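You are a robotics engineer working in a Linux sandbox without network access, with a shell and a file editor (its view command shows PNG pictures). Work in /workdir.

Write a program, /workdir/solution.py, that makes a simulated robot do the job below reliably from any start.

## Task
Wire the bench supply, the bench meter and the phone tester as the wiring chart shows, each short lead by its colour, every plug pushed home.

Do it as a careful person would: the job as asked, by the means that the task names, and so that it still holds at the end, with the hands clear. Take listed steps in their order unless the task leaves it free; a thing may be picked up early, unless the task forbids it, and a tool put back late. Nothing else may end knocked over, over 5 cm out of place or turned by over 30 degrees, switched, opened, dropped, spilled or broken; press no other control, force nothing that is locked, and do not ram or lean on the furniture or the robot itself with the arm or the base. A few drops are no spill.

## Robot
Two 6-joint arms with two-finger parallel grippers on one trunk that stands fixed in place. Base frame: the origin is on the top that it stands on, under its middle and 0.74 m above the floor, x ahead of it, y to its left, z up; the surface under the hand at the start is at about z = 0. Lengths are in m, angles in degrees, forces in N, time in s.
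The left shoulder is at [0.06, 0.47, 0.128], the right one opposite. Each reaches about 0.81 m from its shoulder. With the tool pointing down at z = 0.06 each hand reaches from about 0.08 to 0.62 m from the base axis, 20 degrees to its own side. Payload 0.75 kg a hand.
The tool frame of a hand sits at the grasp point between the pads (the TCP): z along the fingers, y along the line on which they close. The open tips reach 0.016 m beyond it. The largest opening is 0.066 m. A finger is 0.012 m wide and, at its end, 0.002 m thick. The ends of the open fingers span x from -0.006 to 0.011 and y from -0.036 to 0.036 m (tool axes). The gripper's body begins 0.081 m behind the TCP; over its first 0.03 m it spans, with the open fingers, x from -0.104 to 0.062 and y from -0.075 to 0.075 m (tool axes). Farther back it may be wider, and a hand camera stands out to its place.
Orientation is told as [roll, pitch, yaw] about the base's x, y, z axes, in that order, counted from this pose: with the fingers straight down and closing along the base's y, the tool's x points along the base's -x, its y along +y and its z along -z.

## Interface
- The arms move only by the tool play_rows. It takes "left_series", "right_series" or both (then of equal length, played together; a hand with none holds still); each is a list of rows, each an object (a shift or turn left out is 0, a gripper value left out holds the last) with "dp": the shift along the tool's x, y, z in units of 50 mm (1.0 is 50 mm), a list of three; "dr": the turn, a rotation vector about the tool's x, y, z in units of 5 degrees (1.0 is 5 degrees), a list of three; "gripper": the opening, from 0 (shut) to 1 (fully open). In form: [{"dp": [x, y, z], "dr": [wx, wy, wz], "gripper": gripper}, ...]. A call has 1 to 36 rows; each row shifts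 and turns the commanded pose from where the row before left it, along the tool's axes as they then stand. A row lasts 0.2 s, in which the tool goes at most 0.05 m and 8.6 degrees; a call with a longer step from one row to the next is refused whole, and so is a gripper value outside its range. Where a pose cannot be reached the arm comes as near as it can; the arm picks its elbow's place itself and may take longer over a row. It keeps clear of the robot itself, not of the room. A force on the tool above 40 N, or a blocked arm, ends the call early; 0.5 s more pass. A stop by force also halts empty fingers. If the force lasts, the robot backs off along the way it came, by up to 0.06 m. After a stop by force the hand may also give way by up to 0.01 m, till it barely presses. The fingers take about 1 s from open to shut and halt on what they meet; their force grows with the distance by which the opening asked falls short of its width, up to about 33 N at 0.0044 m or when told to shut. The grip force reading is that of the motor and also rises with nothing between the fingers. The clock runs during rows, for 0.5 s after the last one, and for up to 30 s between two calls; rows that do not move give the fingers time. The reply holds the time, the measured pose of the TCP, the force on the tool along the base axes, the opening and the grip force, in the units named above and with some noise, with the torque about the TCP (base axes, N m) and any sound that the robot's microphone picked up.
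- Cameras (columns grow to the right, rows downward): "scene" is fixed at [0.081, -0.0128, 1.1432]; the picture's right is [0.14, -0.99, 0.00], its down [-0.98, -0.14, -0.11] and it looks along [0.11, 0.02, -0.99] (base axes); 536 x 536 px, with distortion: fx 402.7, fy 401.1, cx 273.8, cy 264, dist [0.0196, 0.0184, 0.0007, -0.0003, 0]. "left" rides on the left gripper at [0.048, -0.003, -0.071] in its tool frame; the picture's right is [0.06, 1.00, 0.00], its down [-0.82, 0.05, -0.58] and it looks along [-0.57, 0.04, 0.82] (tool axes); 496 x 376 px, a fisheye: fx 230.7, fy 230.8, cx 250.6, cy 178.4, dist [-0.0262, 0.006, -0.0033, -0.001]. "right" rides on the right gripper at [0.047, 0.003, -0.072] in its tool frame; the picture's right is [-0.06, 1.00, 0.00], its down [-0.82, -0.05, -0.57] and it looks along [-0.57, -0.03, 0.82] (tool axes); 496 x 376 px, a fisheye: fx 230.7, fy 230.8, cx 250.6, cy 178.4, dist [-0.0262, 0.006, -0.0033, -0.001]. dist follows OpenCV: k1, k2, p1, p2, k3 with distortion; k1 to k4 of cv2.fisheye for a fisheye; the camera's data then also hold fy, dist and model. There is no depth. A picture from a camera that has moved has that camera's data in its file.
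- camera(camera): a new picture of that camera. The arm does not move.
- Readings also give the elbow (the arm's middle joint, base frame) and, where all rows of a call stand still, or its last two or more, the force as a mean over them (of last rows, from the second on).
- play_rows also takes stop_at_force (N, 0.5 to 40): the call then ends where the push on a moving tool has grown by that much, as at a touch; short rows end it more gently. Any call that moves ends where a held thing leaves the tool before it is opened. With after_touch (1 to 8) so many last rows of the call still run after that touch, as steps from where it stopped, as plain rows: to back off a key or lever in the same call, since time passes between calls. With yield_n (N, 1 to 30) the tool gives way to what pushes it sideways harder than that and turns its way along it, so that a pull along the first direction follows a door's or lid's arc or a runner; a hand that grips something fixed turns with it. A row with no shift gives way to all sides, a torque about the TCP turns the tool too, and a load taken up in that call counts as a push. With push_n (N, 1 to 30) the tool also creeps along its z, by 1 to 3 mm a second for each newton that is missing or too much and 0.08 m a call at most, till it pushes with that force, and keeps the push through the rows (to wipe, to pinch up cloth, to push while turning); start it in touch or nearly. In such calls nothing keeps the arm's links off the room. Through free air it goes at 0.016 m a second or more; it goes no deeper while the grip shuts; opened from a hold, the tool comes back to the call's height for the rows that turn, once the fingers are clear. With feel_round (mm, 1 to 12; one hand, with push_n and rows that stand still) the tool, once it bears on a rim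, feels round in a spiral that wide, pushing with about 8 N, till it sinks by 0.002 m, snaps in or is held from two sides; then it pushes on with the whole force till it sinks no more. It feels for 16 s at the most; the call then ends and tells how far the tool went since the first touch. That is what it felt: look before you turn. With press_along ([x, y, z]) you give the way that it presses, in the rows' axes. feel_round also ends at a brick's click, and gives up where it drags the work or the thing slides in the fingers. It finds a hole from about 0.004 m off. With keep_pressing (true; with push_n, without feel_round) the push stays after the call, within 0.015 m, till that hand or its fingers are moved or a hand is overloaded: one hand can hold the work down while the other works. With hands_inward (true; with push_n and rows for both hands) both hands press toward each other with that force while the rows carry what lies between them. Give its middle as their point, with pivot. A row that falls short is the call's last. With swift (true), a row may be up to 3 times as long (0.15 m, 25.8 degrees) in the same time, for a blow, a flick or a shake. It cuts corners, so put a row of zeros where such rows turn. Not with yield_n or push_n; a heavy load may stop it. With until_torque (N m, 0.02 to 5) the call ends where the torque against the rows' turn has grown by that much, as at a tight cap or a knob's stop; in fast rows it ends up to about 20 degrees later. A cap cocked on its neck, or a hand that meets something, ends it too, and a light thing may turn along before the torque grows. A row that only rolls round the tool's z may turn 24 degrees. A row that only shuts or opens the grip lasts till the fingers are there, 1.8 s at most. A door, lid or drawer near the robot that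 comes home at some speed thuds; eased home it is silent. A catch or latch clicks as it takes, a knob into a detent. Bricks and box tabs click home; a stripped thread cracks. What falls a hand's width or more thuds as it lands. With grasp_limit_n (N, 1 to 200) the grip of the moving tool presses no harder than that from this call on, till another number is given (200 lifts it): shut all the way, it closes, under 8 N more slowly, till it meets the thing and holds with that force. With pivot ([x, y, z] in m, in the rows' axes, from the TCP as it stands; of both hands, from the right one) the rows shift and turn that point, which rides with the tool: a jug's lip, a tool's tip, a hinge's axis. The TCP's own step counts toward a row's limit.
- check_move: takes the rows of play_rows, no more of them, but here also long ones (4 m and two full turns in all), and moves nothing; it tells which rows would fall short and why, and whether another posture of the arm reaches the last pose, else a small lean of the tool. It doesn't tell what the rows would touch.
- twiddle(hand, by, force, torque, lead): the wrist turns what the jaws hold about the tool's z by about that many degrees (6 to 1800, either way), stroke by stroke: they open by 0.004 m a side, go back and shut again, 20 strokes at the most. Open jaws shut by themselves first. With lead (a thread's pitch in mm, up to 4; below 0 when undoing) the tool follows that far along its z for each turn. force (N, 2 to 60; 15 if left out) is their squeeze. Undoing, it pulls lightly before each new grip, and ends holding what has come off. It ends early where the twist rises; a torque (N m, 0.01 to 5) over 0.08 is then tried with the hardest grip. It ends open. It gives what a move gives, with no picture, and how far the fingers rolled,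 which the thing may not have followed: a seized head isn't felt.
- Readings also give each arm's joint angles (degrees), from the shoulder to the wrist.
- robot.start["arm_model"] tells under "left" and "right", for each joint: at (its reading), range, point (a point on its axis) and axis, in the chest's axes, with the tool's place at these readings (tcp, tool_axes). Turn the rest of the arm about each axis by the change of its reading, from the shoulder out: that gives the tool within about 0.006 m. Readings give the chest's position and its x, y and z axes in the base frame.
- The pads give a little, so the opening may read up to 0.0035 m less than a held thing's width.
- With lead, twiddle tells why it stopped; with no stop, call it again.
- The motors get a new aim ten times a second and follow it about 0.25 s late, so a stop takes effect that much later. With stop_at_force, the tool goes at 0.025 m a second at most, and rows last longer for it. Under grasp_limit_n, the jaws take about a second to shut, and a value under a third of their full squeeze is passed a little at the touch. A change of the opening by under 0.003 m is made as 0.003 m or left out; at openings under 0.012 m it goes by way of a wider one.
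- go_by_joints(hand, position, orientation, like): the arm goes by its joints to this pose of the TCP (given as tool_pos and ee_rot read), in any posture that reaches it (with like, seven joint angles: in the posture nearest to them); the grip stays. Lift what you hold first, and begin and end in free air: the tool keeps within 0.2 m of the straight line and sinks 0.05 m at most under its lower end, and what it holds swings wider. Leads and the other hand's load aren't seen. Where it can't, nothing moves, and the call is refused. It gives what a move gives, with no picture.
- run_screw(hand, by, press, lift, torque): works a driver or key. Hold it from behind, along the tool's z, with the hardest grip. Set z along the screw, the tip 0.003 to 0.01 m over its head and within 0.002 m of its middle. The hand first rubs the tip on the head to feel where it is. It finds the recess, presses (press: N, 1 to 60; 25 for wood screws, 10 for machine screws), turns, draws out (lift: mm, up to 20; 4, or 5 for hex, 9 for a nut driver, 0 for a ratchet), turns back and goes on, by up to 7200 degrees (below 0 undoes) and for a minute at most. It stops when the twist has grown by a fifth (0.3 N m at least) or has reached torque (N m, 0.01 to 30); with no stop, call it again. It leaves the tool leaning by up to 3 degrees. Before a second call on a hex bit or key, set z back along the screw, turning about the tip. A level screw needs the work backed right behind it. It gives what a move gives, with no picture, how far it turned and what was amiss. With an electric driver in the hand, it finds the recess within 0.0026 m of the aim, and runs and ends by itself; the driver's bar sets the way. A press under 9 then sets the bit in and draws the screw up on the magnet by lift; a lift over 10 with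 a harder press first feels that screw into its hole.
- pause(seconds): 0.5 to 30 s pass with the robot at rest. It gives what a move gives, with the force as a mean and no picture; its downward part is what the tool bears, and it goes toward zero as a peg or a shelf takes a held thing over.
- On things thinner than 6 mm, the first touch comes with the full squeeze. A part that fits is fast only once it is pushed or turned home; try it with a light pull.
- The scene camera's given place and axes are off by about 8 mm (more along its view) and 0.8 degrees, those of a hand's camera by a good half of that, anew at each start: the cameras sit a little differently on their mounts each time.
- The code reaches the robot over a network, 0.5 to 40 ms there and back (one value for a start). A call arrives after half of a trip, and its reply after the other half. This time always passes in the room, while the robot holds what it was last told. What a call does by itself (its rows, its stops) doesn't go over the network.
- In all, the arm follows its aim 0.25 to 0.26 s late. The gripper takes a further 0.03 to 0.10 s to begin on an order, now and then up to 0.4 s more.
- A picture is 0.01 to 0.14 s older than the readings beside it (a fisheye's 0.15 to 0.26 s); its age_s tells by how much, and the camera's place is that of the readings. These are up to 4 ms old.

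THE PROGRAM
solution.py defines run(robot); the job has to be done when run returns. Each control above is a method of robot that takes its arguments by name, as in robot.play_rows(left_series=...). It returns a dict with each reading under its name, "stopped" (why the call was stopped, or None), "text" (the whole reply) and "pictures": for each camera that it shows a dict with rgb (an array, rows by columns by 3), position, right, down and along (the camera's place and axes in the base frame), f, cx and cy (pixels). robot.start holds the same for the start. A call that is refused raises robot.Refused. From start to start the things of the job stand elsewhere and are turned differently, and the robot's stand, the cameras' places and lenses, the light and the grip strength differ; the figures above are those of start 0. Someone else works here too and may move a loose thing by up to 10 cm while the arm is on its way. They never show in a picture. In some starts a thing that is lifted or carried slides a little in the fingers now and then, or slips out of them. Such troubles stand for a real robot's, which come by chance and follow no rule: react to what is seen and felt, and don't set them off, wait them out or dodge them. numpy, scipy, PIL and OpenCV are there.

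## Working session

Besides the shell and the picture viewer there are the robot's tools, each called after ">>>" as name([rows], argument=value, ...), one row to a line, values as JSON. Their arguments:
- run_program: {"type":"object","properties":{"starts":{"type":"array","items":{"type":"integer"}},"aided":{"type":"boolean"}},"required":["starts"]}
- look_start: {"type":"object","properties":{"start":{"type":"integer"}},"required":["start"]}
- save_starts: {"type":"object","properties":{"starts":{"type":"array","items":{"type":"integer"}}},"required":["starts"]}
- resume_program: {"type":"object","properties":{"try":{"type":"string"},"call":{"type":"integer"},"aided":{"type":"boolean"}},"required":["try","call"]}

Start 0 reads:
clock: 0.0
left_tool_pos: [0.3004, 0.4703, 0.3204]
left_ee_rot: [-0.1, 0.4, -0.1]
left_force: [0.7, 0.7, 0.1]
left_wrist_torque: [-0.01, 0.02, 0.0]
left_gripper_width: 0.066
left_grip_force: 0.1
left_joint angles: [-0.1, -19.6, 0.0, 92.2, 0.1, 107.8, -0.2]
left_elbow: [0.0147, 0.4699, 0.431]
right_tool_pos: [0.2723, -0.3943, 0.3248]
right_ee_rot: [-0.2, 0.2, 0.0]
right_force: [0.1, -1.6, 0.2]
right_wrist_torque: [0.04, -0.02, -0.03]
right_gripper_width: 0.066
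right_grip_force: 0.1
right_joint angles: [19.7, -22.1, 0.0, 93.4, -0.1, 109.0, 19.5]
right_elbow: [0.0059, -0.489, 0.428]
chest position: [0.0001, -0.0, 0.1281]
chest axes: [[1.0, 0.0, 0.0], [0.0, 1.0, 0.0], [0.0, 0.0, 1.0]]
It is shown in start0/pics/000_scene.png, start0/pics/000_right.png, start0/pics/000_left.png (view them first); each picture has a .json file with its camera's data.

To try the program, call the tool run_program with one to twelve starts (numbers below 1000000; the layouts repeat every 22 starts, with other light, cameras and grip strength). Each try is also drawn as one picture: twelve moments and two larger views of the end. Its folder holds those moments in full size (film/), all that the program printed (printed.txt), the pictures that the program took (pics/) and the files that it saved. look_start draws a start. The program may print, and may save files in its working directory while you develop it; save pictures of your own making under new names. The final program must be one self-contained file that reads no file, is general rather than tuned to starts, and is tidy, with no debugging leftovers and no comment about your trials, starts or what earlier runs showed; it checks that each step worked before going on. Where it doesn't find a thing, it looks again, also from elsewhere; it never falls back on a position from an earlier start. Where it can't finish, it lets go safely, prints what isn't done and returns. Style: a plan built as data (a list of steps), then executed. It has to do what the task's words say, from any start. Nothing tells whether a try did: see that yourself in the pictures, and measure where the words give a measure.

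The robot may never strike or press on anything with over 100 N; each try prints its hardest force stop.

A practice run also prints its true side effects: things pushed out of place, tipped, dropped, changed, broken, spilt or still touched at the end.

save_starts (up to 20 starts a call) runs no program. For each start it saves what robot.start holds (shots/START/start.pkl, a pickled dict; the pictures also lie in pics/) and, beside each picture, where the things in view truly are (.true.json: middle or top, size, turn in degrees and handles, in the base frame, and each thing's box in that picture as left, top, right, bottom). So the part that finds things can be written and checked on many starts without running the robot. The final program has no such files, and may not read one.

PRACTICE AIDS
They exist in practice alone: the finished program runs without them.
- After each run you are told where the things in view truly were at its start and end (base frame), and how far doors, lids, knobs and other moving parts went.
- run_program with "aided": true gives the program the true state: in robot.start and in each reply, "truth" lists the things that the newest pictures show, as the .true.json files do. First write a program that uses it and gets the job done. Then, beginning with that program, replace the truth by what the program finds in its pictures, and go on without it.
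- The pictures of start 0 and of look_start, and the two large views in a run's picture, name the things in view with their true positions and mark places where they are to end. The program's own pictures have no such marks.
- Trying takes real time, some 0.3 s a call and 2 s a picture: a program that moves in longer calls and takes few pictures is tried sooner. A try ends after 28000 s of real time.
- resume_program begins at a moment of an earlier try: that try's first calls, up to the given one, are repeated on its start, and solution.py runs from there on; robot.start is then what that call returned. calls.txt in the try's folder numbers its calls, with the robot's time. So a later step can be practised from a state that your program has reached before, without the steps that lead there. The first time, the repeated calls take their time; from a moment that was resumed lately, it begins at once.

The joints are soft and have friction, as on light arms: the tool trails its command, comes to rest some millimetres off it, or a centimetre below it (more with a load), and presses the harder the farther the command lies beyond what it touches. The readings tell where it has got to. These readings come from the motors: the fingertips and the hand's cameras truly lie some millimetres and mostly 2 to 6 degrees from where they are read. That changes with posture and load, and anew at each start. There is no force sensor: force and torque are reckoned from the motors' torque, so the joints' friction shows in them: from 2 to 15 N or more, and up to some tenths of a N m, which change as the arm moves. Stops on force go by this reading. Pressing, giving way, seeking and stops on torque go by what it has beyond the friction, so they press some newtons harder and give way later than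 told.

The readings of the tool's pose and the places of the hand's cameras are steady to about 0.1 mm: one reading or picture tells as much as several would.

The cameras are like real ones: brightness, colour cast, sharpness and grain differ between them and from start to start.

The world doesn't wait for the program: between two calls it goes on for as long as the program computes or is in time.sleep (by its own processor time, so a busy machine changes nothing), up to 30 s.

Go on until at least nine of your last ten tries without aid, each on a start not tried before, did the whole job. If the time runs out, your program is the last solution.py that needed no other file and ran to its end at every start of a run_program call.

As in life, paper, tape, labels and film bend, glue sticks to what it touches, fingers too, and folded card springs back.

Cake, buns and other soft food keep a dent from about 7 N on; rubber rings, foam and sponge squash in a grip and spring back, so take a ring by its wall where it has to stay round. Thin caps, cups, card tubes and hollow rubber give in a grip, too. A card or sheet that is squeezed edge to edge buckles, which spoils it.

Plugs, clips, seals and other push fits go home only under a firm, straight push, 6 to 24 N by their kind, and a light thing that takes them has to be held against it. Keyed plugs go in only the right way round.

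```bash
cd /workdir; ls -laR . | head -50; cat start0/pics/*.json; nproc; free -g; python3 -c "import cv2, numpy, scipy; print(cv2.__version__, numpy.__version__, scipy.__version__)"
```

```text
.:
total 16
drwxr-xr-x  4 agent agent 4096 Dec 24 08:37 .
drwxr-xr-x 22 root  root  4096 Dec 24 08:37 ..
drwxr-xr-x  2 agent agent 4096 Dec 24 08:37 pics
drwxr-xr-x  3 agent agent 4096 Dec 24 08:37 start0

./pics:
total 8
drwxr-xr-x 2 agent agent 4096 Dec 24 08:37 .
drwxr-xr-x 4 agent agent 4096 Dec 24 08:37 ..

./start0:
total 12
drwxr-xr-x 3 agent agent 4096 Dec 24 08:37 .
drwxr-xr-x 4 agent agent 4096 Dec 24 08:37 ..
drwxr-xr-x 2 agent agent 4096 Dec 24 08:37 pics

./start0/pics:
total 1016
drwxr-xr-x 2 agent agent   4096 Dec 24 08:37 .
drwxr-xr-x 3 agent agent   4096 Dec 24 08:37 ..
-rw-r--r-- 1 agent agent    275 Jan  1  1970 000_left.json
-rw-r--r-- 1 agent agent 284022 Jan  1  1970 000_left.png
-rw-r--r-- 1 agent agent    276 Jan  1  1970 000_right.json
-rw-r--r-- 1 agent agent 265978 Jan  1  1970 000_right.png
-rw-r--r-- 1 agent agent    275 Jan  1  1970 000_scene.json
-rw-r--r-- 1 agent agent 464742 Jan  1  1970 000_scene.png
{"position": [0.2536, 0.4679, 0.3925], "right": [-0.0582, 0.9983, -0.0008], "down": [0.8204, 0.0484, 0.5697], "along": [0.5687, 0.0325, -0.8219], "f": 230.7, "cx": 250.6, "cy": 178.4, "fy": 230.8, "dist": [-0.0262, 0.006, -0.0033, -0.001], "model": "fisheye", "age_s": 0.255}{"position": [0.2257, -0.3911, 0.3962], "right": [0.059, 0.9983, -0.0036], "down": [0.8191, -0.0464, 0.5717], "along": [0.5706, -0.0367, -0.8204], "f": 230.7, "cx": 250.6, "cy": 178.4, "fy": 230.8, "dist": [-0.0262, 0.006, -0.0033, -0.001], "model": "fisheye", "age_s": 0.239}{"position": [0.081, -0.0128, 1.1432], "right": [0.1393, -0.9902, 0.0], "down": [-0.9838, -0.1384, -0.114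], "along": [0.1129, 0.0159, -0.9935], "f": 402.7, "cx": 273.8, "cy": 264.0, "fy": 401.1, "dist": [0.0196, 0.0184, 0.0007, -0.0003, 0], "model": "radial", "age_s": 0.098}2
               total        used        free      shared  buff/cache   available
Mem:               3           0           3           0           0           3
Swap:              0           0           0
4.12.0 2.3.5 1.16.1
```

View /workdir/start0/pics/000_scene.png

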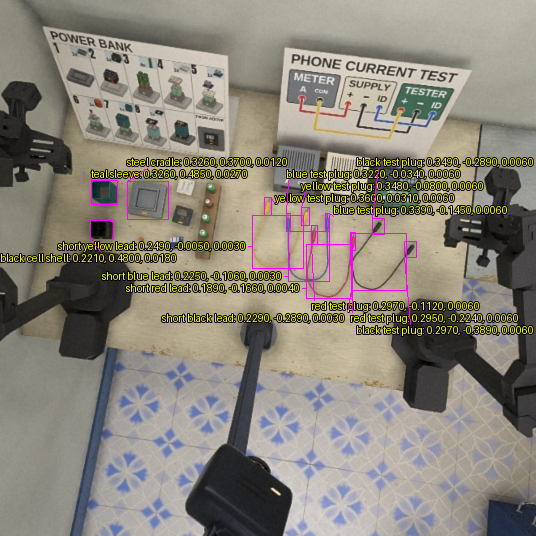

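View /workdir/start0/pics/000_right.png

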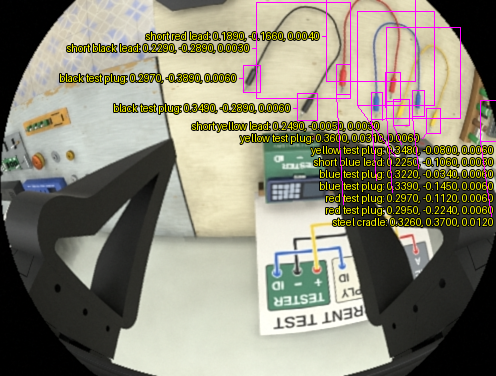

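View /workdir/start0/pics/000_left.png

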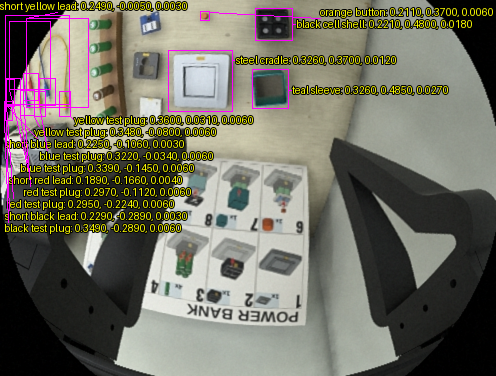

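>>> save_starts(starts=[0,1,2,3,4,5,6,7,8,9,10,11])

```text
shots/0: start.pkl, pics/000_scene.true.json, pics/000_right.true.json, pics/000_left.true.json
shots/1: start.pkl, pics/000_scene.true.json, pics/000_right.true.json, pics/000_left.true.json
shots/2: start.pkl, pics/000_scene.true.json, pics/000_right.true.json, pics/000_left.true.json
shots/3: start.pkl, pics/000_scene.true.json, pics/000_right.true.json, pics/000_left.true.json
shots/4: start.pkl, pics/000_scene.true.json, pics/000_right.true.json, pics/000_left.true.json
shots/5: start.pkl, pics/000_scene.true.json, pics/000_right.true.json, pics/000_left.true.json
shots/6: start.pkl, pics/000_scene.true.json, pics/000_right.true.json, pics/000_left.true.json
shots/7: start.pkl, pics/000_scene.true.json, pics/000_right.true.json, pics/000_left.true.json
shots/8: start.pkl, pics/000_scene.true.json, pics/000_right.true.json, pics/000_left.true.json
shots/9: start.pkl, pics/000_scene.true.json, pics/000_right.true.json, pics/000_left.true.json
shots/10: start.pkl, pics/000_scene.true.json, pics/000_right.true.json, pics/000_left.true.json
shots/11: start.pkl, pics/000_scene.true.json, pics/000_right.true.json, pics/000_left.true.json
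```

>>> save_starts(starts=[12,13,14,15,16,17,18,19,20,21,22,23,24,25,26,27,28,29,30,31])

```text
shots/12: start.pkl, pics/000_scene.true.json, pics/000_right.true.json, pics/000_left.true.json
shots/13: start.pkl, pics/000_scene.true.json, pics/000_right.true.json, pics/000_left.true.json
shots/14: start.pkl, pics/000_scene.true.json, pics/000_right.true.json, pics/000_left.true.json
shots/15: start.pkl, pics/000_scene.true.json, pics/000_right.true.json, pics/000_left.true.json
shots/16: start.pkl, pics/000_scene.true.json, pics/000_right.true.json, pics/000_left.true.json
shots/17: start.pkl, pics/000_scene.true.json, pics/000_right.true.json, pics/000_left.true.json
shots/18: start.pkl, pics/000_scene.true.json, pics/000_right.true.json, pics/000_left.true.json
shots/19: start.pkl, pics/000_scene.true.json, pics/000_right.true.json, pics/000_left.true.json
shots/20: start.pkl, pics/000_scene.true.json, pics/000_right.true.json, pics/000_left.true.json
shots/21: start.pkl, pics/000_scene.true.json, pics/000_right.true.json, pics/000_left.true.json
shots/22: start.pkl, pics/000_scene.true.json, pics/000_right.true.json, pics/000_left.true.json
shots/23: start.pkl, pics/000_scene.true.json, pics/000_right.true.json, pics/000_left.true.json
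shots/24: start.pkl, pics/000_scene.true.json, pics/000_right.true.json, pics/000_left.true.json
shots/25: start.pkl, pics/000_scene.true.json, pics/000_right.true.json, pics/000_left.true.json
shots/26: start.pkl, pics/000_scene.true.json, pics/000_right.true.json, pics/000_left.true.json
shots/27: start.pkl, pics/000_scene.true.json, pics/000_right.true.json, pics/000_left.true.json
shots/28: start.pkl, pics/000_scene.true.json, pics/000_right.true.json, pics/000_left.true.json
shots/29: start.pkl, pics/000_scene.true.json, pics/000_right.true.json, pics/000_left.true.json
shots/30: start.pkl, pics/000_scene.true.json, pics/000_right.true.json, pics/000_left.true.json
shots/31: start.pkl, pics/000_scene.true.json, pics/000_right.true.json, pics/000_left.true.json
```

```bash
cd /workdir; ls shots/0 shots/0/pics; cat shots/0/pics/000_scene.true.json; python3 -c "
import pickle
d=pickle.load(open('shots/0/start.pkl','rb'))
for k,v in d.items():
    if k=='pictures':
        for c,p in v.items(): print(c,{a:(b if a!='rgb' else b.shape) for a,b in p.items()})
    else: print(k,repr(v))
"
```

```text
shots/0:
pics
start.pkl

shots/0/pics:
000_left.json
000_left.png
000_left.true.json
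000_right.json
000_right.png
000_right.true.json
000_scene.json
000_scene.png
000_scene.true.json
{"time_s": 0.0, "things": [{"name": "short yellow lead", "centre": [0.249, -0.005, 0.003], "corners": [[0.335, 0.035, 0.006], [0.211, 0.043, 0.002], [0.192, -0.023, 0.002], [0.324, -0.076, 0.006]], "top_z": 0.006, "box": [252, 215, 303, 268]}, {"name": "yellow test plug", "centre": [0.36, 0.031, 0.006], "size": [0.011, 0.011, 0.053], "yaw": -99.0, "tilt": 90, "foot_top_z": [0.0, 0.011], "box": [264, 197, 271, 215]}, {"name": "yellow test plug", "centre": [0.348, -0.08, 0.006], "size": [0.011, 0.011, 0.053], "yaw": -101.0, "tilt": 90, "foot_top_z": [0.0, 0.011], "box": [301, 207, 309, 225]}, {"name": "short blue lead", "centre": [0.225, -0.106, 0.003], "corners": [[0.315, -0.148, 0.006], [0.298, -0.038, 0.006], [0.174, -0.072, 0.003], [0.184, -0.152, 0.002]], "top_z": 0.006, "box": [288, 231, 329, 281]}, {"name": "blue test plug", "centre": [0.322, -0.034, 0.006], "size": [0.011, 0.011, 0.053], "yaw": -80.0, "tilt": 90, "foot_top_z": [0.0, 0.011], "box": [286, 213, 290, 231]}, {"name": "blue test plug", "centre": [0.339, -0.145, 0.006], "size": [0.011, 0.011, 0.053], "yaw": -81.0, "tilt": 90, "foot_top_z": [0.0, 0.011], "box": [325, 213, 329, 231]}, {"name": "short red lead", "centre": [0.189, -0.166, 0.004], "corners": [[0.27, -0.224, 0.006], [0.272, -0.112, 0.006], [0.142, -0.131, 0.005], [0.139, -0.199, 0.002]], "top_z": 0.006, "box": [306, 244, 352, 298]}, {"name": "red test plug", "centre": [0.297, -0.112, 0.006], "size": [0.011, 0.011, 0.053], "yaw": -91.0, "tilt": 90, "foot_top_z": [0.0, 0.011], "box": [311, 225, 317, 244]}, {"name": "red test plug", "centre": [0.295, -0.224, 0.006], "size": [0.011, 0.011, 0.053], "yaw": -91.0, "tilt": 90, "foot_top_z": [0.0, 0.011], "box":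 [350, 232, 355, 250]}, {"name": "short black lead", "centre": [0.229, -0.289, 0.003], "corners": [[0.327, -0.278, 0.006], [0.218, -0.233, 0.002], [0.168, -0.302, 0.002], [0.275, -0.377, 0.006]], "top_z": 0.006, "box": [351, 233, 406, 290]}, {"name": "black test plug", "centre": [0.349, -0.289, 0.006], "size": [0.011, 0.011, 0.053], "yaw": -118.0, "tilt": 90, "foot_top_z": [0.0, 0.011], "box": [372, 218, 384, 234]}, {"name": "black test plug", "centre": [0.297, -0.389, 0.006], "size": [0.011, 0.011, 0.053], "yaw": -118.0, "tilt": 90, "foot_top_z": [0.0, 0.011], "box": [404, 241, 416, 257]}, {"name": "teal sleeve", "centre": [0.326, 0.485, 0.027], "size": [0.05, 0.05, 0.054], "yaw": -78.0, "tilt": 0, "foot_top_z": [0.0, 0.054], "box": [91, 180, 117, 204]}, {"name": "black cell shell", "centre": [0.221, 0.48, 0.018], "size": [0.05, 0.05, 0.036], "yaw": -82.0, "tilt": 0, "foot_top_z": [0.0, 0.036], "box": [90, 220, 113, 239]}, {"name": "steel cradle", "centre": [0.326, 0.37, 0.012], "size": [0.096, 0.096, 0.024], "yaw": -90.0, "tilt": 0, "foot_top_z": [0.0, 0.024], "box": [127, 181, 168, 219]}, {"name": "orange button", "centre": [0.211, 0.37, 0.006], "size": [0.012, 0.012, 0.011], "yaw": -90.0, "tilt": 0, "foot_top_z": [0.0, 0.011]}]}stopped None
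text 'clock: 0.0\nleft_tool_pos: [0.3004, 0.4703, 0.3204]\nleft_ee_rot: [-0.1, 0.4, -0.1]\nleft_force: [0.7, 0.7, 0.1]\nleft_wrist_torque: [-0.01, 0.02, 0.0]\nleft_gripper_width: 0.066\nleft_grip_force: 0.1\nleft_joint angles: [-0.1, -19.6, 0.0, 92.2, 0.1, 107.8, -0.2]\nleft_elbow: [0.0147, 0.4699, 0.431]\nright_tool_pos: [0.2723, -0.3943, 0.3248]\nright_ee_rot: [-0.2, 0.2, 0.0]\nright_force: [0.1, -1.6, 0.2]\nright_wrist_torque: [0.04, -0.02, -0.03]\nright_gripper_width: 0.066\nright_grip_force: 0.1\nright_joint angles: [19.7, -22.1, 0.0, 93.4, -0.1, 109.0, 19.5]\nright_elbow: [0.0059, -0.489, 0.428]\nchest position: [0.0001, -0.0, 0.1281]\nchest axes: [[1.0, 0.0, 0.0], [0.0, 1.0, 0.0], [0.0, 0.0, 1.0]]'
clock 0.0
left_tool_pos [0.3004, 0.4703, 0.3204]
left_ee_rot [-0.1, 0.4, -0.1]
left_force [0.7, 0.7, 0.1]
left_wrist_torque [-0.01, 0.02, 0.0]
left_gripper_width 0.066
left_grip_force 0.1
left_joint angles [-0.1, -19.6, 0.0, 92.2, 0.1, 107.8, -0.2]
left_elbow [0.0147, 0.4699, 0.431]
right_tool_pos [0.2723, -0.3943, 0.3248]
right_ee_rot [-0.2, 0.2, 0.0]
right_force [0.1, -1.6, 0.2]
right_wrist_torque [0.04, -0.02, -0.03]
right_gripper_width 0.066
right_grip_force 0.1
right_joint angles [19.7, -22.1, 0.0, 93.4, -0.1, 109.0, 19.5]
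right_elbow [0.0059, -0.489, 0.428]
chest position [0.0001, -0.0, 0.1281]
chest axes [[1.0, 0.0, 0.0], [0.0, 1.0, 0.0], [0.0, 0.0, 1.0]]
scene {'position': array([ 0.081 , -0.0128,  1.1432]), 'right': array([ 0.1393, -0.9902,  0.    ]), 'down': array([-0.9838, -0.1384, -0.114 ]), 'along': array([ 0.1129,  0.0159, -0.9935]), 'f': 402.7, 'cx': 273.8, 'cy': 264.0, 'fy': 401.1, 'dist': array([ 0.0196,  0.0184,  0.0007, -0.0003,  0.    ]), 'model': 'radial', 'age_s': 0.098, 'rgb': (536, 536, 3)}
right {'position': array([ 0.2257, -0.3911,  0.3962]), 'right': array([ 0.059 ,  0.9983, -0.0036]), 'down': array([ 0.8191, -0.0464,  0.5717]), 'along': array([ 0.5706, -0.0367, -0.8204]), 'f': 230.7, 'cx': 250.6, 'cy': 178.4, 'fy': 230.8, 'dist': array([-0.0262,  0.006 , -0.0033, -0.001 ]), 'model': 'fisheye', 'age_s': 0.239, 'rgb': (376, 496, 3)}
left {'position': array([0.2536, 0.4679, 0.3925]), 'right': array([-5.820e-02,  9.983e-01, -8.000e-04]), 'down': array([0.8204, 0.0484, 0.5697]), 'along': array([ 0.5687,  0.0325, -0.8219]), 'f': 230.7, 'cx': 250.6, 'cy': 178.4, 'fy': 230.8, 'dist': array([-0.0262,  0.006 , -0.0033, -0.001 ]), 'model': 'fisheye', 'age_s': 0.255, 'rgb': (376, 496, 3)}
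arm_model {'left': {'at': [-0.09, -19.6, 0.0, 92.21, 0.05, 107.8, -0.2], 'range': [[-175.0, 175.0], [-104.0, 70.0], [0.0, 0.0], [2.0, 178.0], [-175.0, 175.0], [-105.0, 126.0], [-175.0, 175.0]], 'point': [[0.06, 0.47, -0.048], [0.06, 0.47, 0.0], [0.06, 0.47, 0.0], [0.0155, 0.4699, 0.3026], [0.2063, 0.4702, 0.3624], [0.3018, 0.4704, 0.3923], [0.301, 0.4703, 0.2876]], 'axis': [[0.0, 0.0, -1.0], [-0.0016, 1.0, 0.0], [0.0, 0.0, 0.0], [-0.0016, 1.0, 0.0], [-0.9543, -0.0015, -0.2989], [-0.0013, 1.0, -0.0009], [0.0072, 0.0009, 1.0]], 'slides': [False, False, False, False, False, False, False], 'tcp': [0.3004, 0.4702, 0.1926], 'tool_axes': [[-1.0, 0.0015, 0.0064], [0.0015, 1.0, -0.0009], [-0.0064, -0.0009, -1.0]]}, 'right': {'at': [19.67, -22.08, 0.0, 93.37, -0.08, 109.05, 19.55], 'range': [[-175.0, 175.0], [-104.0, 70.0], [0.0, 0.0], [2.0, 178.0], [-175.0, 175.0], [-105.0, 126.0], [-175.0, 175.0]], 'point': [[0.06, -0.47, -0.048], [0.06, -0.47, 0.0], [0.06, -0.47, 0.0], [0.0058, -0.4894, 0.3004], [0.1842, -0.4256, 0.3646], [0.2734, -0.3937, 0.3967], [0.2728, -0.3941, 0.2919]], 'axis': [[0.0, 0.0, 1.0], [-0.3366, 0.9417, 0.0], [0.0, 0.0, 0.0], [-0.3366, 0.9417, 0.0], [0.8919, 0.3188, 0.3208], [-0.3361, 0.9418, -0.0014], [-0.0051, -0.0033, -1.0]], 'slides': [False, False, False, False, False, False, False], 'tcp': [0.2724, -0.3944, 0.1969], 'tool_axes': [[-1.0, -0.0008, 0.0043], [-0.0008, 1.0, -0.0033], [-0.0043, -0.0033, -1.0]]}}
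```

```bash
cd /workdir; mkdir -p v; cat > mont.py <<'E'
import pickle,cv2,numpy as np,sys
def load(s): return pickle.load(open(f'shots/{s}/start.pkl','rb'))
if __name__=='__main__':
    for name,ss in [('a',range(0,6)),('b',range(6,12)),('c',range(12,18)),('d',range(18,24))]:
        ims=[]
        for s in ss:
            im=load(s)['pictures']['scene']['rgb'][...,::-1].copy()
            im=cv2.resize(im,(640,640),interpolation=cv2.INTER_CUBIC)
            cv2.putText(im,str(s),(5,30),0,1,(0,0,255),2)
            ims.append(im)
        cv2.imwrite(f'v/m_{name}.png',np.vstack([np.hstack(ims[:3]),np.hstack(ims[3:])]))
E
python3 mont.py; python3 -c "
from mont import *
d=load(0)
cv2.imwrite('v/s0.png',cv2.resize(d['pictures']['scene']['rgb'][30:330,200:500,::-1],None,fx=4,fy=4,interpolation=cv2.INTER_CUBIC))
cv2.imwrite('v/r0.png',cv2.resize(d['pictures']['right']['rgb'][::-1,::-1,::-1],None,fx=3,fy=3,interpolation=cv2.INTER_CUBIC))
"
```

```text
(no output)
```

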